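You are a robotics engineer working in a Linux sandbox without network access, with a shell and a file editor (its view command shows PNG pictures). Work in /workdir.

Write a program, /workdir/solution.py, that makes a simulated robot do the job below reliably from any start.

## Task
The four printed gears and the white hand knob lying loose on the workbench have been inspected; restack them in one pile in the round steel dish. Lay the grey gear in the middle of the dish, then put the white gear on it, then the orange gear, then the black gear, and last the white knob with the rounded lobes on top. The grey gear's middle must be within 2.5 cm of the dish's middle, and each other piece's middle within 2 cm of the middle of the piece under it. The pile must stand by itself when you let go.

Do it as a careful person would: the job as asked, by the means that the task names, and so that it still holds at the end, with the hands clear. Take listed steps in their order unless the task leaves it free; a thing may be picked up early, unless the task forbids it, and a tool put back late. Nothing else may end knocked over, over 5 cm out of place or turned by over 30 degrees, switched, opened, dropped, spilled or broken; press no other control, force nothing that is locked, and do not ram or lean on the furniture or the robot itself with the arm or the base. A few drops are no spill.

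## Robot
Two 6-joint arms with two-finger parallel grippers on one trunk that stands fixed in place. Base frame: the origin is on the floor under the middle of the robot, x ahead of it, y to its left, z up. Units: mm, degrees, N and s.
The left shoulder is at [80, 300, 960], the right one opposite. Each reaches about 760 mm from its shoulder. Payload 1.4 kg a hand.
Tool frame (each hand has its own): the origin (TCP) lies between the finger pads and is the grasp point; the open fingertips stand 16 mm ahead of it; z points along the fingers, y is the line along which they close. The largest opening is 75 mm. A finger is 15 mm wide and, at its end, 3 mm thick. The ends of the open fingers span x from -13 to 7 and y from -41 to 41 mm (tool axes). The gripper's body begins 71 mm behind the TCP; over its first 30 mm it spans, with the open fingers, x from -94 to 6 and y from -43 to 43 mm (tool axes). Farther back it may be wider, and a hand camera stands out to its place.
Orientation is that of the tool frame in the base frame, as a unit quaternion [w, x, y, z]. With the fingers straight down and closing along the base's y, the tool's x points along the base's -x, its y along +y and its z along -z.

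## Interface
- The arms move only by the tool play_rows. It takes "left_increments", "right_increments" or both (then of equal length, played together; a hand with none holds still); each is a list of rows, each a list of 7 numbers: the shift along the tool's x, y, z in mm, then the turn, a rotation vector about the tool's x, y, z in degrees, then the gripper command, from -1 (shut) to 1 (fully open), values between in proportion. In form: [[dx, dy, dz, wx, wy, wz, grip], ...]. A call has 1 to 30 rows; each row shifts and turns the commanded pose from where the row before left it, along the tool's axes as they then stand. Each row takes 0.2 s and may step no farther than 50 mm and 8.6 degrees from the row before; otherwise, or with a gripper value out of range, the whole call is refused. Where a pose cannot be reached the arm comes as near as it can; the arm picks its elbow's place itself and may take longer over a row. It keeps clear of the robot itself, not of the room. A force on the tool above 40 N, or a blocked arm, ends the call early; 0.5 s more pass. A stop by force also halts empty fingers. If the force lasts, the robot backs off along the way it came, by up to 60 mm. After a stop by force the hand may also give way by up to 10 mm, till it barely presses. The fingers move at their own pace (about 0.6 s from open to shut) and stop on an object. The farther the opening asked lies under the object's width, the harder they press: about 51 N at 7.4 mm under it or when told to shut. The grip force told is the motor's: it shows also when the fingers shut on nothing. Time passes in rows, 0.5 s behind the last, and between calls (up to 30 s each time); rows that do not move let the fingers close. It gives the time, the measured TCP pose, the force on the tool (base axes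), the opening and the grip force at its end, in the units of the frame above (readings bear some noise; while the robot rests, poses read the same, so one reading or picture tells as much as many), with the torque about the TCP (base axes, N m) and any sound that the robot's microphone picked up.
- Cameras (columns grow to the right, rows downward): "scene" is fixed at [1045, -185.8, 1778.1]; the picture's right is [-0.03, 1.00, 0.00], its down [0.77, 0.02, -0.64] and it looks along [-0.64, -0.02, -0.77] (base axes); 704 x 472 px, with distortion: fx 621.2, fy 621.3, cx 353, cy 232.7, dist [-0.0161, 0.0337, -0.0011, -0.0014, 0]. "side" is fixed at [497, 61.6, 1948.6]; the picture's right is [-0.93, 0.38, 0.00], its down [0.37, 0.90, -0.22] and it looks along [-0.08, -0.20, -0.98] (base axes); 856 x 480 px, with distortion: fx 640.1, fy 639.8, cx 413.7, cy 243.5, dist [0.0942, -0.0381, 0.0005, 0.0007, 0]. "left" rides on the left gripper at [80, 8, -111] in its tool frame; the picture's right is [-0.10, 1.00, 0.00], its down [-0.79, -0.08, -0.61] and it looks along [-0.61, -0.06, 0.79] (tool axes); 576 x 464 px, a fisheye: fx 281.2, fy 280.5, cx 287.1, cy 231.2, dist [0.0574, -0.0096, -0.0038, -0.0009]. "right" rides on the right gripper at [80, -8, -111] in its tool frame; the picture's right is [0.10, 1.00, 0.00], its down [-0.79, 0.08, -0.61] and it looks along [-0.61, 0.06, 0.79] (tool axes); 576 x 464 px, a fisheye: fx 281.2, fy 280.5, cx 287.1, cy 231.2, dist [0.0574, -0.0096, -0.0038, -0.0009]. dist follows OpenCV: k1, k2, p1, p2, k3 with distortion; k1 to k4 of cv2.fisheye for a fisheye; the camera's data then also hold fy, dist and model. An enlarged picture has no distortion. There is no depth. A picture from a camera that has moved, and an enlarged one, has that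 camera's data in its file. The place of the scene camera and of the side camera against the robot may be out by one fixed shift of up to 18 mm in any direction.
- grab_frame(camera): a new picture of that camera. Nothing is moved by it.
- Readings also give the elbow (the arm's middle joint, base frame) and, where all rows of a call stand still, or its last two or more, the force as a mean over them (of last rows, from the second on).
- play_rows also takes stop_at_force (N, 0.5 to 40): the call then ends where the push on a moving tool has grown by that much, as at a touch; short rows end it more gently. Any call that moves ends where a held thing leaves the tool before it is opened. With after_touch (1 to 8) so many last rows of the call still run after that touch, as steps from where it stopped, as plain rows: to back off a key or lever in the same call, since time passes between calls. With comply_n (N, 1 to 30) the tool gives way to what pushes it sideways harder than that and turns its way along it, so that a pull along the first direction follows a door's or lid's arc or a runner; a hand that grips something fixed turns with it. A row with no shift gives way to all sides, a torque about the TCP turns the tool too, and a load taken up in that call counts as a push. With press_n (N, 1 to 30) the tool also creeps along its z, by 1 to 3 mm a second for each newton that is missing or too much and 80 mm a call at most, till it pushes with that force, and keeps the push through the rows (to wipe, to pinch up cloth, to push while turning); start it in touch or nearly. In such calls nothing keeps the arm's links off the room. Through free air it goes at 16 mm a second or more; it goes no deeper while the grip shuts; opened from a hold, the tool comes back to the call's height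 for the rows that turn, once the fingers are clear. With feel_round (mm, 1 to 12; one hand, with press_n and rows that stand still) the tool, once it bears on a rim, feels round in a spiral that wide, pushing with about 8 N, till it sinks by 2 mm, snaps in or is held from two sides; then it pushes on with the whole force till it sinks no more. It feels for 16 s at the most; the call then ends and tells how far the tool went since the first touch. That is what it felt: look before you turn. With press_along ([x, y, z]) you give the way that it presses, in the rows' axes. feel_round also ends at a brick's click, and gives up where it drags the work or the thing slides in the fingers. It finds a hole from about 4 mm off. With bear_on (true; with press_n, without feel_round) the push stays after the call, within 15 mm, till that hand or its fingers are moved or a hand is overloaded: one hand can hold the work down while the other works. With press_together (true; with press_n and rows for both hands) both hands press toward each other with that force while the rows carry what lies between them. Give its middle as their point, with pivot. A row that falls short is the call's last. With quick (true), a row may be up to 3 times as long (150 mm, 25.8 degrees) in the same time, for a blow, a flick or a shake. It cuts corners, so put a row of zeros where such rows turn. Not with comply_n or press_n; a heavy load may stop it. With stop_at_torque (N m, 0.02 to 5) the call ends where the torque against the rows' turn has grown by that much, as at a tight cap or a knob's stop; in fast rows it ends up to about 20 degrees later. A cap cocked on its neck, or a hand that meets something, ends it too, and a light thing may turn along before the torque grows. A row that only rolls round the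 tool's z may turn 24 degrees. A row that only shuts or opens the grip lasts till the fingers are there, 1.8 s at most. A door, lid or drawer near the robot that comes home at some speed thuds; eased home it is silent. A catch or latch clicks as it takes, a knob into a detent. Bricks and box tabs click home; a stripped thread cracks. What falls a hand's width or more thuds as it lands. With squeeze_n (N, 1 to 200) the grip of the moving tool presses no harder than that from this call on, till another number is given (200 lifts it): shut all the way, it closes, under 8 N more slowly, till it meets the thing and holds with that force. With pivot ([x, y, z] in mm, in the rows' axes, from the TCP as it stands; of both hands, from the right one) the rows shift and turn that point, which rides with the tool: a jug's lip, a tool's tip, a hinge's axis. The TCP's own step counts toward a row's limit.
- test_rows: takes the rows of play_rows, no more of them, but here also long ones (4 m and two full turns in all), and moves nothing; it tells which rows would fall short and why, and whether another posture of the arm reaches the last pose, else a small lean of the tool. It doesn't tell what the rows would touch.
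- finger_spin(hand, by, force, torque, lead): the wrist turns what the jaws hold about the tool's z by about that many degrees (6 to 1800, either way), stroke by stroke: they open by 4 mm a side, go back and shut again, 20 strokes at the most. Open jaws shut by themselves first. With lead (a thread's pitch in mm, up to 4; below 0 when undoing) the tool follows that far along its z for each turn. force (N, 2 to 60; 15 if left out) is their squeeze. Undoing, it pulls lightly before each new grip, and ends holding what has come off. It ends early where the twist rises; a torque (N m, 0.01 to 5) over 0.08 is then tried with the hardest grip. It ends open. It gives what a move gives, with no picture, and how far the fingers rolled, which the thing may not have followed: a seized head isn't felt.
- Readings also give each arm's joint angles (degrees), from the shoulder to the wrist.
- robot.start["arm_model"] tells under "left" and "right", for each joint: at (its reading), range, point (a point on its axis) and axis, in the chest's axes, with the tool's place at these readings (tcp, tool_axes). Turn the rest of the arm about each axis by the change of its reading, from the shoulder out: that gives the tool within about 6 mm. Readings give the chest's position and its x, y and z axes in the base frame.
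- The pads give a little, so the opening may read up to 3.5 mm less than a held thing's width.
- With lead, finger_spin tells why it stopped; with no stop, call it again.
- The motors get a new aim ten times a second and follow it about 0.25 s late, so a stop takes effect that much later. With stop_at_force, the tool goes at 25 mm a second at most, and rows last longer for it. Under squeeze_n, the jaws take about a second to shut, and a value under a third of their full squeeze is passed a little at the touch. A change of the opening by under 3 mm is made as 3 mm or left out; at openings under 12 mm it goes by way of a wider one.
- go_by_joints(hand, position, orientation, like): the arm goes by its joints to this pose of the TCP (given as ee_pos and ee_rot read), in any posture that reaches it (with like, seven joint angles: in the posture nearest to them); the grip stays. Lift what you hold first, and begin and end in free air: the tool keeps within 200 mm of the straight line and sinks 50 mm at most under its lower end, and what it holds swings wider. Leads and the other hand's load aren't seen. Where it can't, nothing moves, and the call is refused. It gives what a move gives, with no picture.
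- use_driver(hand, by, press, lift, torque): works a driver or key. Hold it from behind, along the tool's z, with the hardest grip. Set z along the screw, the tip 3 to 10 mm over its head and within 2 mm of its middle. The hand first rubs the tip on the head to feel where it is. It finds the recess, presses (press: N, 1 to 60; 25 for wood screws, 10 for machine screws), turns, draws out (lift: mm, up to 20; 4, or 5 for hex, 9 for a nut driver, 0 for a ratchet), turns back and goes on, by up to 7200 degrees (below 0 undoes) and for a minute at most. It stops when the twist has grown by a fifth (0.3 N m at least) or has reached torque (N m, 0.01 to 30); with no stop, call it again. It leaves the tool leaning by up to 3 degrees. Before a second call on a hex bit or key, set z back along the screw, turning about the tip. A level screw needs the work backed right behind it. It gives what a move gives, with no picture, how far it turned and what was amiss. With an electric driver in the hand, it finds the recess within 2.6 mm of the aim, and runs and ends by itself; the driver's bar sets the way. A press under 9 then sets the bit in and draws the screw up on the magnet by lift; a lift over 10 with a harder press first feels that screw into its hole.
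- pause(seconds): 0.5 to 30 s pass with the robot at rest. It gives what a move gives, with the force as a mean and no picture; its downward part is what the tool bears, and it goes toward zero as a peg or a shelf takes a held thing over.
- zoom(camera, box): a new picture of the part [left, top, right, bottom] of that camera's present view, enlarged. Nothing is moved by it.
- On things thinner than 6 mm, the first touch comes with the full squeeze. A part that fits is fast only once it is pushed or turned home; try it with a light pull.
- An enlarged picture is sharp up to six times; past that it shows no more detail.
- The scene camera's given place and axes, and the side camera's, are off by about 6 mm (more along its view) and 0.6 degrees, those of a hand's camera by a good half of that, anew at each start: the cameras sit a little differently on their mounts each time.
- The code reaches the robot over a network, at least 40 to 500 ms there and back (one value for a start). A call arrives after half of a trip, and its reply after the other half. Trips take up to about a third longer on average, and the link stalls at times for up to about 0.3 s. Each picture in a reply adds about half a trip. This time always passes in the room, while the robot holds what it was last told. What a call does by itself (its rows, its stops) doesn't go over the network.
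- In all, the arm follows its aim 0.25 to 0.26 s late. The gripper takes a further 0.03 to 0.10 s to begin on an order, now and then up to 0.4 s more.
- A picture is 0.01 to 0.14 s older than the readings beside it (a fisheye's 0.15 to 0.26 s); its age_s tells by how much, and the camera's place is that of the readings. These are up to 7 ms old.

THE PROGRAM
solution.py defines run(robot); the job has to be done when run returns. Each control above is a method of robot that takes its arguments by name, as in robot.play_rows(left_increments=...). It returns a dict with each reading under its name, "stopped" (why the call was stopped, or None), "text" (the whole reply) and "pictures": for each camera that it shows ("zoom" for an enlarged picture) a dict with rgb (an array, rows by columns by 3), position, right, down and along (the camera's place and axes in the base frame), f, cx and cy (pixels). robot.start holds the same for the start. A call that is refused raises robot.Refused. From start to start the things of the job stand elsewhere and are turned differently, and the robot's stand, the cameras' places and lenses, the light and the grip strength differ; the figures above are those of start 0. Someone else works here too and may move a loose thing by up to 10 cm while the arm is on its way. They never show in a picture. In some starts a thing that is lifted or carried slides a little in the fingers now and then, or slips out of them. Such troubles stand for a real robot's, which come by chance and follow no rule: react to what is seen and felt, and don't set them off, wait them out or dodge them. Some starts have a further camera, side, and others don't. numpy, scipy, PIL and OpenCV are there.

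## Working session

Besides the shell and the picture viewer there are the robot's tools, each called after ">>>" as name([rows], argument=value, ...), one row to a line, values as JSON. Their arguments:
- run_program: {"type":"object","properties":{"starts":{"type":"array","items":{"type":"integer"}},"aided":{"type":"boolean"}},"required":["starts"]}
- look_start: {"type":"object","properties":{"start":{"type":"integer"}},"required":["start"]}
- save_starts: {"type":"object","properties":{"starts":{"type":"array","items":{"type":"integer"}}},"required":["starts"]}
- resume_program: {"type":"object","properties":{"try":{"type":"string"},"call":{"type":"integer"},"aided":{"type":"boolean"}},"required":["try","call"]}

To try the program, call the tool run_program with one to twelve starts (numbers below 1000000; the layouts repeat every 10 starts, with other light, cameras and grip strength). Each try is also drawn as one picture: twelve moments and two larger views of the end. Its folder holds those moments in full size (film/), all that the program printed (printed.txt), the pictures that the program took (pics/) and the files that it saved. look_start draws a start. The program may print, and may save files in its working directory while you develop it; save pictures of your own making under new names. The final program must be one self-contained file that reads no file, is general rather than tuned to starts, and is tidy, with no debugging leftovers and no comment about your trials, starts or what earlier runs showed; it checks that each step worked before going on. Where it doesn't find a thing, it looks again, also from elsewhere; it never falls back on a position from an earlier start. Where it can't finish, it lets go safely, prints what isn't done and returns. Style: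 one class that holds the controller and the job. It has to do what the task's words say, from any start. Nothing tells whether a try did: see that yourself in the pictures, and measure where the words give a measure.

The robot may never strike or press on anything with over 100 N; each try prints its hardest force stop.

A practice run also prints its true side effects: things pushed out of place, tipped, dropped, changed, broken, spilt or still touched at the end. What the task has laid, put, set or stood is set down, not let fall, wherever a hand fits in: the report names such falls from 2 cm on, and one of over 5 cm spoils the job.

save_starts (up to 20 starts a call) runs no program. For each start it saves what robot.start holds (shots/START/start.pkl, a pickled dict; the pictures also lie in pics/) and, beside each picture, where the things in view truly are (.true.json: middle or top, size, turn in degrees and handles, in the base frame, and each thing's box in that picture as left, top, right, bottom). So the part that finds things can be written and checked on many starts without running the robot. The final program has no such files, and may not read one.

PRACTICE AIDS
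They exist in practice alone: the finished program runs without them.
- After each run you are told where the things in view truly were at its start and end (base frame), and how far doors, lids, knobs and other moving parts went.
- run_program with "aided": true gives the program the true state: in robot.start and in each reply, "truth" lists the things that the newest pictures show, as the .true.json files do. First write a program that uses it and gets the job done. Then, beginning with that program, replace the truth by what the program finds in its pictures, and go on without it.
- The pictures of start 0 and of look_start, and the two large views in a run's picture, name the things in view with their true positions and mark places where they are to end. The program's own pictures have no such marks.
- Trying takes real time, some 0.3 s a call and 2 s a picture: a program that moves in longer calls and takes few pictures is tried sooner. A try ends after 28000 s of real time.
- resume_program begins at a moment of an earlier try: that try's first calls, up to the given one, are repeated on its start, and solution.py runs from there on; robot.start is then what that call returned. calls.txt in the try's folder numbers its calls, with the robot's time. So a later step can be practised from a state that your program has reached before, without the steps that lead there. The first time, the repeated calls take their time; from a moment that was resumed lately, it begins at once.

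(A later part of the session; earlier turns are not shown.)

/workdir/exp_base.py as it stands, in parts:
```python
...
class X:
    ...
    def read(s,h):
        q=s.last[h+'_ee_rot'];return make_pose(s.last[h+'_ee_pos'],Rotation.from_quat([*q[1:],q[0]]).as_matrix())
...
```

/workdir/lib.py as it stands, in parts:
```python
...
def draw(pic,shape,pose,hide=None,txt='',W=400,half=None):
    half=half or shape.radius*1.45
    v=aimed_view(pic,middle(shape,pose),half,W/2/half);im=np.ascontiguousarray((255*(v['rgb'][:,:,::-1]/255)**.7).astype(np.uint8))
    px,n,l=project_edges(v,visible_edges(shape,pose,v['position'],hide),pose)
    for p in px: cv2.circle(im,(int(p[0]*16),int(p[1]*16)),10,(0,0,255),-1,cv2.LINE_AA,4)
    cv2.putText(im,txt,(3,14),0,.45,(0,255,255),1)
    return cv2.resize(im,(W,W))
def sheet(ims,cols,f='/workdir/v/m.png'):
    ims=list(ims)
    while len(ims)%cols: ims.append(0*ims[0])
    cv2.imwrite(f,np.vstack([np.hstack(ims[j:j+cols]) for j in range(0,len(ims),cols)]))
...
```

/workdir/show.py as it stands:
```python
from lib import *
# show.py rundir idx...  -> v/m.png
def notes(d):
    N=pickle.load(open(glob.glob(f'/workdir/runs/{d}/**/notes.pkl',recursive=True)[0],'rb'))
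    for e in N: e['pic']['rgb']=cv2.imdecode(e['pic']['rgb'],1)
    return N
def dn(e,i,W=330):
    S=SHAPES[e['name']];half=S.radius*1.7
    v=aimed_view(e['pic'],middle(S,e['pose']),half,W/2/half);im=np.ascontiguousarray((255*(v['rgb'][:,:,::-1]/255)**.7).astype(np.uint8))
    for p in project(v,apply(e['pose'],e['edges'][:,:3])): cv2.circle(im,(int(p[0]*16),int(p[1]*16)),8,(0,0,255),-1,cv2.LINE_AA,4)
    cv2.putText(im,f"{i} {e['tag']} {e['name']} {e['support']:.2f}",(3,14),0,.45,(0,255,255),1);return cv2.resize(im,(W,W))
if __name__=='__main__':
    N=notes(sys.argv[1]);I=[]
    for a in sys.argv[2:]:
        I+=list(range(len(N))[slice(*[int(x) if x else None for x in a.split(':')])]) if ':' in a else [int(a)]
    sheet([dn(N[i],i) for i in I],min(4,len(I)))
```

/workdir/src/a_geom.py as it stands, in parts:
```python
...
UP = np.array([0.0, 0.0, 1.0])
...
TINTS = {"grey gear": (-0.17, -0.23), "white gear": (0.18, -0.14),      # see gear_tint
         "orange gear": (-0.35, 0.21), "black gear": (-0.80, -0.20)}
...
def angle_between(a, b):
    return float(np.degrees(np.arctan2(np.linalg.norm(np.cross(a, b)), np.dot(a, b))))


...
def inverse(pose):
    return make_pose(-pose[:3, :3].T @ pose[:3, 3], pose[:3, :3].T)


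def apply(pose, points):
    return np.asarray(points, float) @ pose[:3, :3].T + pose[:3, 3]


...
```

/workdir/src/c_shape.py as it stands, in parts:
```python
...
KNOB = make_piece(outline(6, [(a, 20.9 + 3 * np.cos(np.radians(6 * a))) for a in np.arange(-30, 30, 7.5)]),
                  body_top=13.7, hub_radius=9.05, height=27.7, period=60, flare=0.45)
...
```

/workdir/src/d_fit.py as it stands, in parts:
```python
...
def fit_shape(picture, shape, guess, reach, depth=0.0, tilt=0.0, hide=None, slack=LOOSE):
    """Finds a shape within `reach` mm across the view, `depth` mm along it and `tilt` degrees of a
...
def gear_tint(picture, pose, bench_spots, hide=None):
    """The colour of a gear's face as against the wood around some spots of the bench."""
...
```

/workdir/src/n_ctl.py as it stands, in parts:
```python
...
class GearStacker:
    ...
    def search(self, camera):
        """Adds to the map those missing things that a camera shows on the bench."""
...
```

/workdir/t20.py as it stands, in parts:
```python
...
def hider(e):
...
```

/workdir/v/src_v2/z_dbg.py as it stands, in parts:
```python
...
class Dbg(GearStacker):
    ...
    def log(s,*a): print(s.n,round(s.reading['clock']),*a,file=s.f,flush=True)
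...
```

>>> run_program(starts=[6,14,16,17,18,19,20,21,22,23,24,25], aided=true)

```text
start 6: the program ran to its end; ended at 350 s after 200 calls; force stops 0; side effects: none; picture: runs/013_start6/film.png
truly, at the start (base frame, mm): printed gear middle [481.0, -325.0, 931.0], turned -135.0 degrees; scrap dish middle [375.0, -208.0, 941.0], turned -137.0 degrees; printed gear middle [547.0, -275.0, 931.0], turned -23.0 degrees; printed gear middle [491.0, -78.0, 931.0], turned -6.0 degrees; printed gear middle [634.0, -455.0, 931.0], turned 93.0 degrees; printed knob middle [594.0, -49.0, 934.0], turned -132.0 degrees; top bench drawer middle [595.0, -296.0, 743.0], slid to 0.0 (shut 0.0, open 380.0); middle bench drawer middle [595.0, -296.0, 603.0], slid to 0.0 (shut 0.0, open 380.0)
truly, at the end (base frame, mm): printed gear middle [372.0, -210.0, 945.0], turned -127.0 degrees; scrap dish middle [375.0, -208.0, 941.0], turned -137.0 degrees; printed gear middle [372.0, -212.0, 967.0], turned -10.0 degrees; printed gear middle [373.0, -212.0, 989.0], turned -6.0 degrees; printed gear middle [373.0, -213.0, 1011.0], turned 124.0 degrees; printed knob middle [374.0, -214.0, 1036.0], turned -142.0 degrees; pliers middle [494.0, -286.0, 712.0], turned -40.0 degrees; top bench drawer middle [595.0, -296.0, 743.0], slid to 0.0 (shut 0.0, open 380.0)
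truly, parts that move: top bench drawer slides from 0 (shut) to 380 (open) mm: 0 at the start, 0 to 0 on the way, 0 at the end; middle bench drawer slides from 0 (shut) to 380 (open) mm: 0 at the start, 0 to 0 on the way, 0 at the end; cleaner pump slides from 0 (shut) to 13 (open) mm: -0 at the start, -0 to -0 on the way, -0 at the end
Done: the pile stands in the dish.
pile 5 calls 200

start 14: the program ran to its end; ended at 367 s after 241 calls; force stops 0; side effects: none; picture: runs/013_start14/film.png
truly, at the start (base frame, mm): printed gear middle [487.0, -319.0, 931.0], turned 99.0 degrees; scrap dish middle [389.0, -151.0, 941.0], turned 124.0 degrees; printed gear middle [605.0, -278.0, 931.0], turned 102.0 degrees; printed gear middle [530.0, -21.0, 931.0], turned -62.0 degrees; printed gear middle [631.0, -419.0, 931.0], turned -46.0 degrees; printed knob middle [609.0, -91.0, 934.0], turned -31.0 degrees; top bench drawer middle [595.0, -296.0, 743.0], slid to 0.0 (shut 0.0, open 380.0); middle bench drawer middle [595.0, -296.0, 603.0], slid to 0.0 (shut 0.0, open 380.0)
truly, at the end (base frame, mm): printed gear middle [389.0, -151.0, 945.0], turned 133.0 degrees; scrap dish middle [389.0, -151.0, 941.0], turned 124.0 degrees; printed gear middle [389.0, -150.0, 967.0], turned 125.0 degrees; printed gear middle [387.0, -150.0, 989.0], turned -82.0 degrees; printed gear middle [388.0, -150.0, 1011.0], turned -10.0 degrees; printed knob middle [388.0, -147.0, 1036.0], turned -50.0 degrees; pliers middle [494.0, -286.0, 712.0], turned -40.0 degrees
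truly, parts that move: top bench drawer slides from 0 (shut) to 380 (open) mm: 0 at the start, 0 to 0 on the way, 0 at the end; middle bench drawer slides from 0 (shut) to 380 (open) mm: 0 at the start, 0 to 0 on the way, 0 at the end; cleaner pump slides from 0 (shut) to 13 (open) mm: -0 at the start, -0 to -0 on the way, -0 at the end
Setback: the grey gear seems to have been moved.
Setback: the grey gear is not where it was.
Done: the pile stands in the dish.
pile 5 calls 241

start 16: the program ran to its end; ended at 346 s after 196 calls; force stops 0; side effects: none; picture: runs/013_start16/film.png
truly, at the start (base frame, mm): printed gear middle [481.0, -325.0, 931.0], turned -135.0 degrees; scrap dish middle [375.0, -208.0, 941.0], turned -137.0 degrees; printed gear middle [547.0, -275.0, 931.0], turned -23.0 degrees; printed gear middle [491.0, -78.0, 931.0], turned -6.0 degrees; printed gear middle [634.0, -455.0, 931.0], turned 93.0 degrees; printed knob middle [594.0, -49.0, 934.0], turned -132.0 degrees; top bench drawer middle [595.0, -296.0, 743.0], slid to 0.0 (shut 0.0, open 380.0); middle bench drawer middle [595.0, -296.0, 603.0], slid to 0.0 (shut 0.0, open 380.0)
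truly, at the end (base frame, mm): printed gear middle [373.0, -210.0, 945.0], turned -126.0 degrees; scrap dish middle [375.0, -208.0, 941.0], turned -137.0 degrees; printed gear middle [375.0, -210.0, 967.0], turned -10.0 degrees; printed gear middle [375.0, -209.0, 989.0], turned -5.0 degrees; printed gear middle [374.0, -210.0, 1011.0], turned 124.0 degrees; printed knob middle [376.0, -210.0, 1036.0], turned -141.0 degrees; pliers middle [494.0, -286.0, 712.0], turned -40.0 degrees; top bench drawer middle [595.0, -296.0, 743.0], slid to 0.0 (shut 0.0, open 380.0)
truly, parts that move: top bench drawer slides from 0 (shut) to 380 (open) mm: 0 at the start, 0 to 0 on the way, 0 at the end; middle bench drawer slides from 0 (shut) to 380 (open) mm: 0 at the start, 0 to 0 on the way, 0 at the end; cleaner pump slides from 0 (shut) to 13 (open) mm: -0 at the start, -0 to -0 on the way, -0 at the end
Done: the pile stands in the dish.
pile 5 calls 196

start 17: the program ran to its end; ended at 345 s after 217 calls; force stops 0; side effects: none; picture: runs/013_start17/film.png
truly, at the start (base frame, mm): printed gear middle [554.0, -305.0, 931.0], turned -153.0 degrees; scrap dish middle [443.0, -159.0, 941.0], turned -54.0 degrees; printed gear middle [609.0, -244.0, 931.0], turned -46.0 degrees; printed gear middle [527.0, -36.0, 931.0], turned 112.0 degrees; printed gear middle [704.0, -374.0, 931.0], turned 157.0 degrees; printed knob middle [651.0, -28.0, 934.0], turned 47.0 degrees; top bench drawer middle [666.0, -296.0, 743.0], slid to 0.0 (shut 0.0, open 380.0)
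truly, at the end (base frame, mm): printed gear middle [441.0, -160.0, 945.0], turned -121.0 degrees; scrap dish middle [443.0, -159.0, 941.0], turned -54.0 degrees; printed gear middle [442.0, -159.0, 967.0], turned -44.0 degrees; printed gear middle [442.0, -159.0, 989.0], turned 115.0 degrees; printed gear middle [443.0, -158.0, 1011.0], turned -176.0 degrees; printed knob middle [442.0, -158.0, 1036.0], turned 56.0 degrees
truly, parts that move: top bench drawer slides from 0 (shut) to 380 (open) mm: 0 at the start, 0 to 0 on the way, 0 at the end; middle bench drawer slides from 0 (shut) to 380 (open) mm: 0 at the start, 0 to 0 on the way, 0 at the end; cleaner pump slides from 0 (shut) to 13 (open) mm: -0 at the start, -0 to -0 on the way, -0 at the end; desk lamp switch slides from 0 (shut) to 2 (open) mm: -0 at the start, -0 to -0 on the way, -0 at the end
Setback: the grey gear is not where it was.
Done: the pile stands in the dish.
pile 5 calls 217

start 18: the program ran to its end; ended at 359 s after 222 calls; force stops 0; side effects: none; picture: runs/013_start18/film.png
truly, at the start (base frame, mm): printed gear middle [553.0, -346.0, 931.0], turned 123.0 degrees; scrap dish middle [461.0, -165.0, 941.0], turned -56.0 degrees; printed gear middle [665.0, -231.0, 931.0], turned 93.0 degrees; printed gear middle [542.0, 2.0, 931.0], turned 49.0 degrees; printed gear middle [645.0, -383.0, 931.0], turned 76.0 degrees; printed knob middle [634.0, -6.0, 934.0], turned 129.0 degrees; top bench drawer middle [666.0, -296.0, 743.0], slid to 0.0 (shut 0.0, open 380.0)
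truly, at the end (base frame, mm): printed gear middle [460.0, -167.0, 945.0], turned 152.0 degrees; scrap dish middle [461.0, -165.0, 941.0], turned -56.0 degrees; printed gear middle [460.0, -168.0, 967.0], turned 93.0 degrees; printed gear middle [460.0, -169.0, 989.0], turned 48.0 degrees; printed gear middle [459.0, -170.0, 1011.0], turned 101.0 degrees; printed knob middle [460.0, -171.0, 1036.0], turned 144.0 degrees
truly, parts that move: top bench drawer slides from 0 (shut) to 380 (open) mm: 0 at the start, 0 to 0 on the way, 0 at the end; middle bench drawer slides from 0 (shut) to 380 (open) mm: 0 at the start, 0 to 0 on the way, 0 at the end; cleaner pump slides from 0 (shut) to 13 (open) mm: -0 at the start, -0 to -0 on the way, -0 at the end; desk lamp switch slides from 0 (shut) to 2 (open) mm: -0 at the start, -0 to -0 on the way, -0 at the end
Setback: the grey gear is not where it was.
Done: the pile stands in the dish.
pile 5 calls 222

start 19: the program ran to its end; ended at 403 s after 220 calls; force stops 0; side effects: none; picture: runs/013_start19/film.png
truly, at the start (base frame, mm): printed gear middle [524.0, -353.0, 931.0], turned -23.0 degrees; scrap dish middle [392.0, -142.0, 941.0], turned 45.0 degrees; printed gear middle [602.0, -252.0, 931.0], turned -71.0 degrees; printed gear middle [468.0, -33.0, 931.0], turned 137.0 degrees; printed gear middle [654.0, -425.0, 931.0], turned 111.0 degrees; printed knob middle [580.0, -16.0, 934.0], turned 10.0 degrees; top bench drawer middle [595.0, -296.0, 743.0], slid to 0.0 (shut 0.0, open 380.0); middle bench drawer middle [595.0, -296.0, 603.0], slid to 0.0 (shut 0.0, open 380.0)
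truly, at the end (base frame, mm): printed gear middle [391.0, -143.0, 945.0], turned 7.0 degrees; scrap dish middle [392.0, -142.0, 941.0], turned 45.0 degrees; printed gear middle [392.0, -141.0, 967.0], turned -53.0 degrees; printed gear middle [393.0, -141.0, 989.0], turned 117.0 degrees; printed gear middle [394.0, -140.0, 1011.0], turned 146.0 degrees; printed knob middle [396.0, -140.0, 1036.0], turned -29.0 degrees; pliers middle [494.0, -286.0, 712.0], turned -40.0 degrees
truly, parts that move: top bench drawer slides from 0 (shut) to 380 (open) mm: 0 at the start, 0 to 0 on the way, 0 at the end; middle bench drawer slides from 0 (shut) to 380 (open) mm: 0 at the start, 0 to 0 on the way, 0 at the end; cleaner pump slides from 0 (shut) to 13 (open) mm: -0 at the start, -0 to -0 on the way, -0 at the end; desk lamp switch slides from 0 (shut) to 2 (open) mm: -0 at the start, -0 to -0 on the way, -0 at the end
Done: the pile stands in the dish.
pile 5 calls 220

start 20: the program ran to its end; ended at 439 s after 241 calls; force stops 0; side effects: none; picture: runs/013_start20/film.png
truly, at the start (base frame, mm): printed gear middle [505.0, -297.0, 931.0], turned -49.0 degrees; scrap dish middle [419.0, -115.0, 941.0], turned 35.0 degrees; printed gear middle [565.0, -186.0, 931.0], turned -4.0 degrees; printed gear middle [501.0, 27.0, 931.0], turned -47.0 degrees; printed gear middle [669.0, -433.0, 931.0], turned 29.0 degrees; printed knob middle [593.0, -1.0, 934.0], turned -57.0 degrees; top bench drawer middle [631.0, -260.0, 743.0], slid to 0.0 (shut 0.0, open 380.0); middle bench drawer middle [631.0, -260.0, 603.0], slid to 0.0 (shut 0.0, open 380.0)
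truly, at the end (base frame, mm): printed gear middle [418.0, -116.0, 945.0], turned -45.0 degrees; scrap dish middle [419.0, -115.0, 941.0], turned 35.0 degrees; printed gear middle [419.0, -115.0, 967.0], turned -2.0 degrees; printed gear middle [419.0, -116.0, 989.0], turned -34.0 degrees; printed gear middle [419.0, -116.0, 1011.0], turned 68.0 degrees; printed knob middle [418.0, -115.0, 1036.0], turned -77.0 degrees
truly, parts that move: top bench drawer slides from 0 (shut) to 380 (open) mm: 0 at the start, 0 to 0 on the way, 0 at the end; middle bench drawer slides from 0 (shut) to 380 (open) mm: 0 at the start, 0 to 0 on the way, 0 at the end; cleaner pump slides from 0 (shut) to 13 (open) mm: -0 at the start, -0 to -0 on the way, -0 at the end
Setback: the grey gear is not where it was.
Done: the pile stands in the dish.
pile 5 calls 241

start 21: the program ran to its end; ended at 342 s after 212 calls; force stops 0; side effects: none; picture: runs/013_start21/film.png
truly, at the start (base frame, mm): printed gear middle [544.0, -22.0, 931.0], turned -89.0 degrees; scrap dish middle [411.0, 88.0, 941.0], turned -40.0 degrees; printed gear middle [600.0, 47.0, 931.0], turned 125.0 degrees; printed gear middle [565.0, 203.0, 931.0], turned -109.0 degrees; printed gear middle [709.0, -140.0, 931.0], turned -161.0 degrees; printed knob middle [680.0, 228.0, 934.0], turned 175.0 degrees; cross screwdriver middle [675.0, 67.0, 719.0], turned -47.0 degrees; top bench drawer middle [666.0, -13.0, 743.0], slid to 0.0 (shut 0.0, open 380.0)
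truly, at the end (base frame, mm): printed gear middle [408.0, 87.0, 945.0], turned -71.0 degrees; scrap dish middle [411.0, 88.0, 941.0], turned -40.0 degrees; printed gear middle [410.0, 89.0, 967.0], turned 140.0 degrees; printed gear middle [410.0, 89.0, 989.0], turned -129.0 degrees; printed gear middle [409.0, 89.0, 1011.0], turned -127.0 degrees; printed knob middle [407.0, 88.0, 1036.0], turned 150.0 degrees
truly, parts that move: top bench drawer slides from 0 (shut) to 380 (open) mm: 0 at the start, 0 to 0 on the way, 0 at the end; middle bench drawer slides from 0 (shut) to 380 (open) mm: 0 at the start, 0 to 0 on the way, 0 at the end; cleaner pump slides from 0 (shut) to 13 (open) mm: -0 at the start, -0 to -0 on the way, -0 at the end
Done: the pile stands in the dish.
pile 5 calls 212

start 22: the program ran to its end; ended at 397 s after 228 calls; force stops 0; side effects: none; picture: runs/013_start22/film.png
truly, at the start (base frame, mm): printed gear middle [475.0, -361.0, 931.0], turned -71.0 degrees; scrap dish middle [391.0, -234.0, 941.0], turned -123.0 degrees; printed gear middle [585.0, -205.0, 931.0], turned 94.0 degrees; printed gear middle [453.0, -21.0, 931.0], turned 11.0 degrees; printed gear middle [651.0, -403.0, 931.0], turned -33.0 degrees; printed knob middle [553.0, -79.0, 934.0], turned -6.0 degrees; top bench drawer middle [595.0, -296.0, 743.0], slid to 0.0 (shut 0.0, open 380.0); middle bench drawer middle [595.0, -296.0, 603.0], slid to 0.0 (shut 0.0, open 380.0)
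truly, at the end (base frame, mm): printed gear middle [388.0, -233.0, 945.0], turned -64.0 degrees; scrap dish middle [391.0, -234.0, 941.0], turned -123.0 degrees; printed gear middle [388.0, -233.0, 967.0], turned 96.0 degrees; printed gear middle [386.0, -234.0, 989.0], turned 1.0 degrees; printed gear middle [386.0, -235.0, 1011.0], turned -12.0 degrees; printed knob middle [386.0, -235.0, 1036.0], turned 6.0 degrees; pliers middle [494.0, -286.0, 712.0], turned -40.0 degrees
truly, parts that move: top bench drawer slides from 0 (shut) to 380 (open) mm: 0 at the start, 0 to 0 on the way, 0 at the end; middle bench drawer slides from 0 (shut) to 380 (open) mm: 0 at the start, 0 to 0 on the way, 0 at the end; cleaner pump slides from 0 (shut) to 13 (open) mm: -0 at the start, -0 to -0 on the way, -0 at the end
Setback: the grey gear is not where it was.
Done: the pile stands in the dish.
pile 5 calls 228

start 23: the program ran to its end; ended at 343 s after 228 calls; force stops 0; side effects: none; picture: runs/013_start23/film.png
truly, at the start (base frame, mm): printed gear middle [544.0, 165.0, 931.0], turned 146.0 degrees; scrap dish middle [479.0, 312.0, 941.0], turned 57.0 degrees; printed gear middle [697.0, 304.0, 931.0], turned 139.0 degrees; printed gear middle [559.0, 523.0, 931.0], turned 38.0 degrees; printed gear middle [672.0, 63.0, 931.0], turned -78.0 degrees; printed knob middle [617.0, 406.0, 934.0], turned 140.0 degrees
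truly, at the end (base frame, mm): printed gear middle [479.0, 311.0, 945.0], turned 163.0 degrees; scrap dish middle [479.0, 312.0, 941.0], turned 57.0 degrees; printed gear middle [481.0, 310.0, 967.0], turned 105.0 degrees; printed gear middle [481.0, 310.0, 989.0], turned 14.0 degrees; printed gear middle [480.0, 311.0, 1011.0], turned -55.0 degrees; printed knob middle [478.0, 310.0, 1036.0], turned 155.0 degrees
truly, parts that move: top bench drawer slides from 0 (shut) to 380 (open) mm: 0 at the start, 0 to 0 on the way, 0 at the end; middle bench drawer slides from 0 (shut) to 380 (open) mm: 0 at the start, 0 to 0 on the way, 0 at the end; cleaner pump slides from 0 (shut) to 13 (open) mm: -0 at the start, -0 to -0 on the way, -0 at the end
Done: the pile stands in the dish.
pile 5 calls 228

start 24: the program ran to its end; ended at 294 s after 202 calls; force stops 0; side effects: none; picture: runs/013_start24/film.png
truly, at the start (base frame, mm): printed gear middle [487.0, -319.0, 931.0], turned 99.0 degrees; scrap dish middle [389.0, -151.0, 941.0], turned 124.0 degrees; printed gear middle [605.0, -278.0, 931.0], turned 102.0 degrees; printed gear middle [530.0, -21.0, 931.0], turned -62.0 degrees; printed gear middle [631.0, -419.0, 931.0], turned -46.0 degrees; printed knob middle [609.0, -91.0, 934.0], turned -31.0 degrees; top bench drawer middle [595.0, -296.0, 743.0], slid to 0.0 (shut 0.0, open 380.0); middle bench drawer middle [595.0, -296.0, 603.0], slid to 0.0 (shut 0.0, open 380.0)
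truly, at the end (base frame, mm): printed gear middle [389.0, -152.0, 945.0], turned 125.0 degrees; scrap dish middle [389.0, -151.0, 941.0], turned 124.0 degrees; printed gear middle [391.0, -151.0, 967.0], turned 124.0 degrees; printed gear middle [391.0, -152.0, 989.0], turned -56.0 degrees; printed gear middle [391.0, -151.0, 1011.0], turned -8.0 degrees; printed knob middle [392.0, -152.0, 1036.0], turned -51.0 degrees; pliers middle [494.0, -286.0, 712.0], turned -40.0 degrees
truly, parts that move: top bench drawer slides from 0 (shut) to 380 (open) mm: 0 at the start, 0 to 0 on the way, 0 at the end; middle bench drawer slides from 0 (shut) to 380 (open) mm: 0 at the start, 0 to 0 on the way, 0 at the end; cleaner pump slides from 0 (shut) to 13 (open) mm: -0 at the start, -0 to -0 on the way, -0 at the end
Done: the pile stands in the dish.
pile 5 calls 202

start 25: the program ran to its end; ended at 309 s after 211 calls; force stops 0; side effects: none; picture: runs/013_start25/film.png
truly, at the start (base frame, mm): printed gear middle [465.0, -371.0, 931.0], turned 54.0 degrees; scrap dish middle [362.0, -208.0, 941.0], turned -48.0 degrees; printed gear middle [556.0, -214.0, 931.0], turned 75.0 degrees; printed gear middle [545.0, 67.0, 931.0], turned 126.0 degrees; printed gear middle [677.0, -390.0, 931.0], turned 92.0 degrees; printed knob middle [533.0, -41.0, 934.0], turned 25.0 degrees; top bench drawer middle [595.0, -296.0, 743.0], slid to 0.0 (shut 0.0, open 380.0); middle bench drawer middle [595.0, -296.0, 603.0], slid to 0.0 (shut 0.0, open 380.0)
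truly, at the end (base frame, mm): printed gear middle [360.0, -210.0, 945.0], turned 81.0 degrees; scrap dish middle [362.0, -208.0, 941.0], turned -48.0 degrees; printed gear middle [360.0, -209.0, 967.0], turned 81.0 degrees; printed gear middle [359.0, -210.0, 989.0], turned 105.0 degrees; printed gear middle [359.0, -210.0, 1011.0], turned 116.0 degrees; printed knob middle [354.0, -212.0, 1036.0], turned 37.0 degrees; pliers middle [494.0, -286.0, 712.0], turned -40.0 degrees
truly, parts that move: top bench drawer slides from 0 (shut) to 380 (open) mm: 0 at the start, 0 to 0 on the way, 0 at the end; middle bench drawer slides from 0 (shut) to 380 (open) mm: 0 at the start, 0 to 0 on the way, 0 at the end; cleaner pump slides from 0 (shut) to 13 (open) mm: -0 at the start, -0 to -0 on the way, -0 at the end; desk lamp switch slides from 0 (shut) to 2 (open) mm: -0 at the start, -0 to -0 on the way, -0 at the end
Done: the pile stands in the dish.
pile 5 calls 211
```

```bash
cd /workdir && cp -r src v/src_v3 && cat > sumry.py <<'E'
import re,glob,sys,numpy as np
V=lambda s:np.array(s.split(),float)
for d in sorted(glob.glob(f'runs/{sys.argv[1]}_*')):
    T=open(d+'/log.txt').read();f=lambda tag:[(n,V(p),float(s),r) for n,p,s,r in re.findall(r'\d '+tag+r' (.*?) \[(.*?)\] (\S+)(.*)',T)]
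    mn=lambda tag:'%.2f %s'%min([(s,n[:2]) for n,p,s,r in f(tag) if s>.28 or tag!='locate'] or [(9,'')])
    tr=[np.array(eval(x)) for x in re.findall(r'TRUTH (.*)',T)];tr=[t for t in tr if len(t)==6]
    mv=[(i,*map(int,(b-a)[i][:2]),int(b[i][3])) for a,b in zip(tr,tr[1:]) for i in range(6) if abs(b-a)[i].max()>5 and (i==1 or b[i][2]<940)]
    und=[round(float(np.linalg.norm(V(re.search(r'\[(.*?)\]',r)[1])[:2])),1) for n,p,s,r in f('under')]
    print(d[14:],'loc',mn('locate'),'load',mn('load'),'fing',[s for n,p,s,r in f('fingers') if s<.6],'grips',len(f('grip')),'downs',len(f('down')),'und',und,'aside',[s for n,p,s,r in f('aside')],'plan',max(s for n,p,s,r in f('plan')),*[f'{k}x{T.count(k)}' for k in('SETBACK','STOPPED','slide','relay') if k in T],mv or '')
E
python3 sumry.py 013; grep -v nudge runs/013_start14/log.txt | sed -n 11,50p | cut -c1-170;  tail -32 runs/013_start25/log.txt | cut -c1-150
```

```text
14 loc 0.39 or load 0.41 bl fing [] grips 5 downs 5 und [1.0, 0.3, 0.4, 1.6, 1.1] aside [0.92] plan 0.49 SETBACKx2 [(0, 42, -41, 0)]
16 loc 0.45 di load 0.53 bl fing [] grips 5 downs 5 und [0.3, 0.4, 0.1, 0.1, 0.1] aside [0.58] plan 0.42 
17 loc 0.48 di load 0.55 bl fing [] grips 5 downs 5 und [0.3, 0.2, 0.0, 0.1, 0.1] aside [1.72] plan 1.33 SETBACKx1 [(0, 35, -93, 0)]
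18 loc 0.42 di load 0.50 bl fing [] grips 5 downs 5 und [1.2, 0.4, 0.0, 0.4, 0.8] aside [3.11] plan 0.9 SETBACKx1 [(0, 35, 37, 0)]
19 loc 0.45 di load 0.51 bl fing [] grips 7 downs 5 und [0.5, 0.5, 0.1, 0.3, 0.6] aside [2.43] plan 0.79 
20 loc 0.40 di load 0.40 bl fing [0.54] grips 5 downs 7 und [0.4, 0.4, 0.3, 0.2, 0.1] aside [2.9] plan 1.04 SETBACKx1 [(0, -58, 69, 0)]
21 loc 0.46 di load 0.47 gr fing [] grips 5 downs 6 und [0.8, 0.2, 0.2, 0.1, 1.9] aside [3.26] plan 0.96 
22 loc 0.40 gr load 0.36 bl fing [] grips 6 downs 5 und [3.7, 0.1, 0.4, 0.7, 1.4] aside [1.57] plan 0.5 SETBACKx1 [(0, 98, 1, 0)]
23 loc 0.37 gr load 0.42 bl fing [0.52] grips 5 downs 8 und [1.6, 0.9, 0.4, 0.1, 1.3] aside [1.47] plan 1.94 
24 loc 0.43 di load 0.46 bl fing [] grips 5 downs 5 und [0.2, 0.5, 0.1, 0.9, 2.9] aside [5.89] plan 0.66 
25 loc 0.43 bl load 0.43 bl fing [0.59] grips 5 downs 6 und [0.3, 0.1, 0.3, 0.0, 2.4] aside [4.75] plan 0.63 
6 loc 0.49 di load 0.55 kn fing [] grips 5 downs 5 und [2.6, 0.1, 0.1, 0.2, 1.6] aside [1.11] plan 0.42 
12 12 bench grey gear [ 596.9 -255.4  906.2] 0.71  #5
12 12 plan grey gear [ 472.7 -285.2  948.7] 0.16 lean 28 head 2 
13 25   move right [ 472.7 -285.2 1003.7] err [-4.8 -1.7 -0.3 -0.   0.3 -0.5]
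15 26 fingers None [ 1.2 -3.2 -0.8] 0.81  
15 26 locate grey gear [ 491.3 -319.   919.5] 0.48 d [ 14.4 -34.   -0.5] tilt [-1.9 -0.6] #6
15 26 SETBACK RuntimeError: the grey gear seems to have been moved
16 26 TRUTH [(487, -319, 931, 0), (389, -151, 941, 0), (605, -278, 931, 0), (530, -21, 931, 0), (631, -419, 931, 0), (609, -91, 934, 0)]
18 34   move right [ 468.3 -286.6 1015. ] err [-1.4  0.1 -1.6 -0.  -0.  -0. ]
19 38   move right [ 281.3 -454.9 1030.1] err [ 2.5 -0.3 -0.9 -0.4 -0.2 -0. ]
20 38 TRUTH [(487, -319, 931, 0), (389, -151, 941, 0), (605, -278, 931, 0), (530, -21, 931, 0), (631, -419, 931, 0), (609, -91, 934, 0)]
21 38 bench dish [ 381.1 -131.   910.6] 0.61  #7
22 38 bench knob [600.3 -71.2 906.8] 0.63  #8
23 38 bench grey gear [ 480.8 -297.7  906.2] 0.68  #9
24 38 bench grey gear [519.9  -0.3 910.5] 0.63  #10
25 38 bench grey gear [ 627.3 -400.3  899.5] 0.72  #11
26 38 bench grey gear [ 597.  -255.5  906.1] 0.7  #12
26 38 plan grey gear [ 472.7 -285.1  948.7] 0.16 lean 28 head 2 
27 54   move right [ 472.7 -285.1 1003.7] err [-4.  -1.2 -0.   0.1  0.2 -0.5]
29 55 fingers None [-0. -0. -0.] 0.81  
29 55 locate grey gear [ 491.2 -318.9  919.3] 0.5 d [ 14.3 -33.9  -0.7] tilt [-1.8 -0.4] #13
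29 55 plan grey gear [ 472.7 -285.1  948.7] 0.16 lean 28 head 2 
30 59   move right [ 472.7 -285.1  984.7] err [-1.   1.3  5.5  0.  -0.7 -0.1]
31 60   move right [ 472.7 -285.1  970.7] err [-1.   1.2  4.9 -0.  -0.4 -0.1]
33 61 locate grey gear [ 492.7 -280.8  917.9] 0.07 d [15.8  4.2 -2.1] tilt [ 1.8 -0.8] #14
33 61 SETBACK RuntimeError: the grey gear is not where it was
34 61 TRUTH [(529, -360, 931, 0), (389, -151, 941, 0), (605, -278, 931, 0), (530, -21, 931, 0), (631, -419, 931, 0), (609, -91, 934, 0)]
36 65   move right [ 471.5 -284.1 1015. ] err [-1.6  0.6 -1.3 -0.  -0.  -0. ]
37 69   move right [ 281.3 -454.9 1030.1] err [ 0.6  2.2 -2.4  0.3  0.2  0.3]
38 69 TRUTH [(529, -360, 931, 0), (389, -151, 941, 0), (605, -278, 931, 0), (530, -21, 931, 0), (631, -419, 931, 0), (609, -91, 934, 0)]
39 69 bench dish [ 381.  -130.8  910.9] 0.61  #15
40 69 bench knob [600.4 -71.3 906.6] 0.62  #16
41 69 bench grey gear [519.8  -0.1 910.7] 0.63  #17
42 69 bench grey gear [ 627.3 -400.3  899.5] 0.71  #18
43 69 bench grey gear [ 523.3 -338.9  904.6] 0.71  #19
44 69 bench grey gear [ 596.9 -255.4  906.3] 0.71  #20
44 69 plan grey gear [ 513.9 -323.7  948.7] 0.23 lean 28 head -3 
45 82   move right [ 513.9 -323.7 1003.7] err [-3.6 -0.7  1.2  0.   0.1 -0.3]
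47 83 fingers None [-0.  -0.  -0.1] 0.84  
47 83 locate grey gear [ 517.5 -326.9  920.9] 0.54 d [-0.6 -3.   0.9] tilt [-0.1  0.1] #21
47 83 plan grey gear [ 513.9 -323.7  948.7] 0.23 lean 28 head -3 
182 267 load knob [530.8 -51.  927. ] 0.54 inhand [ 4.1 -0.  15. ] tilt [0.8 2.1] gap 18.1 #57
182 267 direct knob [0. 0. 0.] 0.17  
183 274   move right [ 356.9 -217.4 1085.1] err [ 1.1  2.6  0.   0.1 -0.1 -0.4]
185 275 locate black gear [ 356.  -219.1  996.2] 0.56 d [-7.4 -3.3 -3.8] tilt [0.4 1.7] #58
185 275 load knob [ 370.6 -209.7 1058.1] 0.49 inhand [ 3.9  0.1 15. ] tilt [-1.2 -2.6] gap 18.1 #59
186 278   move right [ 357.1 -217.8 1077. ] err [ 0.4  2.   0.6 -0.3 -0.1 -0.1]
187 279   move right [ 357.1 -217.8 1071. ] err [-1.6  0.4 -1.3 -0.5  0.6 -0.2]
189 280 locate black gear [ 363.1 -215.4 1000.5] 0.47 d [-0.3  0.4  0.5] tilt [ 0.1 -0. ] #60
189 280 load knob [ 362.4 -216.1 1037.7] 0.45 inhand [ 4.1 -0.  15.5] tilt [-0.  -0.6] gap 18.1 #61
190 283    nudge [ 0.8  0.3 -7.8] got [ 0.7  0.1 -6.8] F [2.0, 0.7, 1.9] J3 103.6
191 283    nudge [ 0.3  0.2 -4.4] got [ 0.  -0.3 -5. ] F [2.0, 1.9, 1.2] J3 104.6
192 284    nudge [ 0.3  0.4 -3. ] got [ 0.9  0.3 -3.6] F [3.2, 1.3, 2.5] J3 105.5
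194 285 locate black gear [ 363.5 -215.3  999.8] 0.46 d [ 0.1  0.5 -0.2] tilt [ 0.1 -0.1] #62
194 285 load knob [ 366.7 -214.8 1021.3] 0.49 inhand [ 2.4  0.6 18.1] tilt [ 0.9 -1.5] gap 18.1 #63
194 285 down knob [ 3.3  1.  -0.7] 1.73  
195 288    nudge [ 0.  0. 12.] got [0.  0.4 9.5] F [-0.8, -0.3, -2.4] J3 103.6
196 289    nudge [-3.6 -1.5  0.6] got [-2.8 -1.1 -0.1] F [-1.3, -0.2, -2.7] J3 103.3
197 290    nudge [-0.3 -0.2 -4.3] got [ 0.1  0.1 -0.1] F [0.2, 0.6, 0.8] J3 103.3
198 291    nudge [-0.4 -0.2 -4.3] got [-1.6 -0.5 -5.1] F [1.7, 1.6, 2.6] J3 104.3
199 292    nudge [ 0.9  0.2 -3. ] got [ 0.2 -0.3 -3.1] F [1.5, 0.8, 1.6] J3 105.0
201 293 locate black gear [ 363.  -216.2 1000.8] 0.43 d [-0.4 -0.4  0.8] tilt [-0.1  0. ] #64
201 293 load knob [ 362.1 -216.2 1021.6] 0.5 inhand [ 2.6  0.5 17.6] tilt [ 0.9 -0.7] gap 18.1 #65
201 293 down knob [-1.3 -0.4 -0.4] 1.13  
203 297    nudge [ 0.  0. 10.] got [2.  0.5 8.5] F [-1.7, -0.8, -3.2] J3 103.4
204 298    nudge [ 0.  0. 16.] got [ 0.   0.  17.2] F [-0.9, 0.1, -2.5] J3 100.0
206 299 locate knob [ 359.9 -217.2 1020.4] 0.57 d [-2.2 -0.9 -1.6] tilt [ 0.7 -0.9] #66
206 299 under black gear [ 365.5 -214.6 1001. ] 0.41 d [2.1 1.2 1. ] tilt [-0.1  0.2] #67
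208 303   move right [ 358.8 -217.2 1091.7] err [ 0.1  0.1 -1.3  0.1 -0.1  0.2]
209 308   move right [ 281.4 -454.9 1030. ] err [-1.2  3.  -0.1  0.2 -0.4  0.2]
210 308 bench dish [ 351.7 -202.3  906.1] 0.51 d [-12.3  12.6 -13.9] tilt [0.9 0.4] #68
211 308 pile knob [ 352.2 -215.9 1015.8] 0.74 d [-7.8  1.5 -6.2] tilt [ 0.2 -0.2] #69
211 308 aside knob [ 352.2 -215.9 1015.8] 4.75  
```

```bash
cd /workdir && cat > t22.py <<'E'
from t20 import *
R={}
for d in sorted(glob.glob('runs/01[23]_*')):
    seen=set()
    for e in notes(d[5:]):
        n=e['name']
        if e['tag']=='locate' and n in TINTS and n not in seen and e['support']>.35 and d!='runs/012_start6':
            seen.add(n);R.setdefault(n,[]).append(gear_tint(e['pic'],e['pose'],[e['pose'][:3,3]],hider(e)))
for n,v in R.items(): v=np.array(v);print(n,len(v),TINTS[n],v.mean(0),v.std(0),v.min(0),v.max(0))
E
python3 t22.py
```

```text
grey gear 19 (-0.17, -0.23) [-0.37 -0.28] [0.08 0.01] [-0.53 -0.29] [-0.24 -0.27]
white gear 19 (0.18, -0.14) [-0.   -0.19] [0.1  0.01] [-0.14 -0.2 ] [ 0.25 -0.14]
orange gear 19 (-0.35, 0.21) [-0.57  0.22] [0.11 0.03] [-0.74  0.16] [-0.18  0.25]
black gear 19 (-0.8, -0.2) [-1.14 -0.25] [0.08 0.01] [-1.27 -0.27] [-0.99 -0.23]
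```

```bash
cd /workdir && cat > t23.py <<'E'
from t20 import *
import lib
if len(sys.argv)>1:
    s=open('src/c_shape.py').read()
    for a,b in zip(sys.argv[1::2],sys.argv[2::2]): assert a in s;s=s.replace(a,b)
    exec(s,lib.__dict__)
A=[];S=[]
for d in sorted(glob.glob('runs/01[23]_*')):
    ih=None;D=[]
    for e in notes(d[5:]):
        if e['name']=='knob' and e['tag']=='load':
            a=e['arm'];g=a['tool']@(a['in_hand'] if ih is None else ih)
            q,sup=lib.fit_shape(e['pic'],lib.KNOB,g,6,6,4,hide=hider(e));ih=inverse(a['tool'])@q;S.append(sup)
            D.append(np.linalg.norm(q[:3,3]-e['pic']['position']))
    if D: D=np.array(D);A+=list(D-np.median(D));print(d[14:],round(np.ptp(D),1),end='; ')
print('\nstd',np.std(A),'sup',np.mean(S),np.min(S))
E
(python3 t23.py > v/o1.txt &  python3 t23.py 'sum(1) < 0.6' 'sum(1) < 0.86' > v/o2.txt; wait); cat v/o1.txt v/o2.txt
```

```text
1 3.2; 11 3.4; 12 0.6; 13 0.8; 5 2.6; 8 0.2; 9 3.9; 14 0.7; 16 0.8; 17 1.2; 18 1.0; 19 0.8; 20 5.3; 21 2.7; 22 0.8; 23 1.2; 24 1.2; 25 4.5; 6 1.8; 
std 1.057012977574504 sup 0.5947669306099221 0.43289517681665746
1 3.4; 11 3.5; 12 0.2; 13 0.3; 5 1.3; 8 0.3; 9 4.9; 14 0.3; 16 0.8; 17 1.2; 18 0.6; 19 1.0; 20 6.7; 21 0.6; 22 0.2; 23 0.9; 24 0.4; 25 0.8; 6 1.5; 
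std 0.9985866982612916 sup 0.592722313850624 0.44516002440540664
```

```bash
cd /workdir && sed -i 's/sum(1) < 0.6$/sum(1) < 0.86/' src/c_shape.py && grep -n "< 0.86" src/c_shape.py && cat > t24.py <<'E'
from t20 import *
I=[]
for d in sys.argv[1:]:
    ih=None;L=[e for e in notes(d) if e['name']=='knob' and e['tag']=='load'];L=L[:3]+L[-1:];ih0=None
    for e in L:
        a=e['arm'];g=a['tool']@(a['in_hand'] if ih is None else ih)
        q,sup=fit_shape(e['pic'],KNOB,g,6,6,4,hide=hider(e));ih=inverse(a['tool'])@q;ih0=ih if ih0 is None else ih0
        I.append(draw(e['pic'],KNOB,a['tool']@ih0,hider(e),f"{sup:.2f} {apply(ih,[0,0,17]).round(1)} {angle_between(ih[:3,2],-UP):.0f} g{a['gap']}",330))
sheet(I,4)
E
python3 t24.py 013_start20 012_start9 012_start11 012_start1; grep -v nudge runs/013_start20/log.txt | tail -32 | cut -c1-140
```

```text
109:        sharp = (side * np.roll(side, 1, 0)).sum(1) < 0.86
183 344 locate knob [601.9   3.1 921. ] 0.67 d [0.1 0.4 1. ] tilt [-0.6 -0.3] #64
192 355 locate knob [602.1   2.2 919.7] 0.62 d [ 0.3 -0.6 -0.3] tilt [0.2 0. ] #65
192 355 grip knob [17.5 -0.3 24.5] 0.95  
197 361 load knob [600.4   1.4 935.1] 0.58 inhand [ 3.2 -2.2 13.7] tilt [0.2 0.4] gap 16.8 #66
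197 361 direct knob [0. 0. 0.] 0.48  
198 367   move left [ 424.6 -104.1 1082.4] err [  3.2   1.3 -10.7   1.1   0.9   0.2]
200 369 locate black gear [ 430.2 -107.8 1000.4] 0.45 d [1.8 3.9 0.4] tilt [0.  0.6] #67
200 369 load knob [ 433.1 -117.2 1043.5] 0.6 inhand [ 0.4 -1.4 17.3] tilt [-1.4 -1.4] gap 16.8 #68
201 374   move left [ 421.3 -101.6 1075.3] err [ 0.2  1.5  1.9 -0.  -0.3  0.4]
202 375   move left [ 421.3 -101.6 1069.3] err [-0.2  1.2 -1.7  0.4  0.3  0.3]
204 377 locate black gear [ 429.5 -110.2 1000.3] 0.49 d [1.1 1.4 0.3] tilt [0.2 0. ] #69
204 377 load knob [ 426.8 -110.2 1038.1] 0.6 inhand [ 0.9 -1.3 16.5] tilt [0.7 0.3] gap 16.8 #70
211 386 locate black gear [ 430.5 -112.6 1000.7] 0.43 d [ 2.1 -1.   0.7] tilt [2.6 2.7] #71
211 386 load knob [ 426.5 -110.5 1022.3] 0.62 inhand [ 2.3 -1.3 14.8] tilt [-2.2 -1.1] gap 16.8 #72
211 386 down knob [-1.9  1.1  0.3] 2.49  
218 396 locate black gear [ 426.3 -110.   999.4] 0.48 d [-2.1  1.7 -0.6] tilt [-2.2 -2.2] #73
218 396 load knob [ 431.5 -113.2 1022.7] 0.67 inhand [ 2.9 -1.8 13.7] tilt [ 0.8 -0.3] gap 16.8 #74
218 396 down knob [ 3.1 -1.6  0.7] 0.82  
220 402   move left [ 424.3 -104.3 1074.4] err [-1.   1.  -1.5  0.1 -0.1  0.1]
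221 403   move left [ 424.3 -104.3 1068.4] err [-1.1  1.6 -3.9  0.6  0.4  0.1]
223 404 locate black gear [ 428.6 -112.2  999.6] 0.48 d [ 0.2 -0.5 -0.4] tilt [-0.5 -0.4] #75
223 404 load knob [ 428.5 -110.7 1036. ] 0.61 inhand [ 2.  -1.6 15.2] tilt [1.  0.7] gap 16.8 #76
230 414 locate black gear [ 428.8 -111.9 1000.4] 0.43 d [ 0.4 -0.3  0.4] tilt [1.2 1.1] #77
230 414 load knob [ 428.1 -110.9 1022.9] 0.64 inhand [ 3.  -1.8 13.6] tilt [ 0.  -0.4] gap 16.8 #78
230 414 down knob [-0.3  0.7  0.9] 0.39  
235 421 locate knob [ 427.8 -110.9 1021.8] 0.6 d [-0.3  0.1 -0.2] tilt [-2.4 -2.5] #79
235 421 under black gear [ 428.4 -111.6 1000. ] 0.35 d [-0.   0.1 -0. ] tilt [0.1 0.2] #80
237 427   move left [ 424.6 -103.7 1088.9] err [-0.3  1.2  1.9 -0.4 -0.3  0.2]
239 437   move left [ 281.2  454.7 1030.1] err [ 0.8 -1.8 -1.7 -0.3 -0.2 -0. ]
240 437 bench dish [ 428.3 -109.5  925.2] 0.5 d [2.3 2.  5.2] tilt [0.  0.3] #81
241 437 pile knob [ 426.3 -109.5 1024.1] 0.75 d [-1.8  1.5  2.1] tilt [-1.  -0.1] #82
241 437 aside knob [ 426.3 -109.5 1024.1] 2.9  
```

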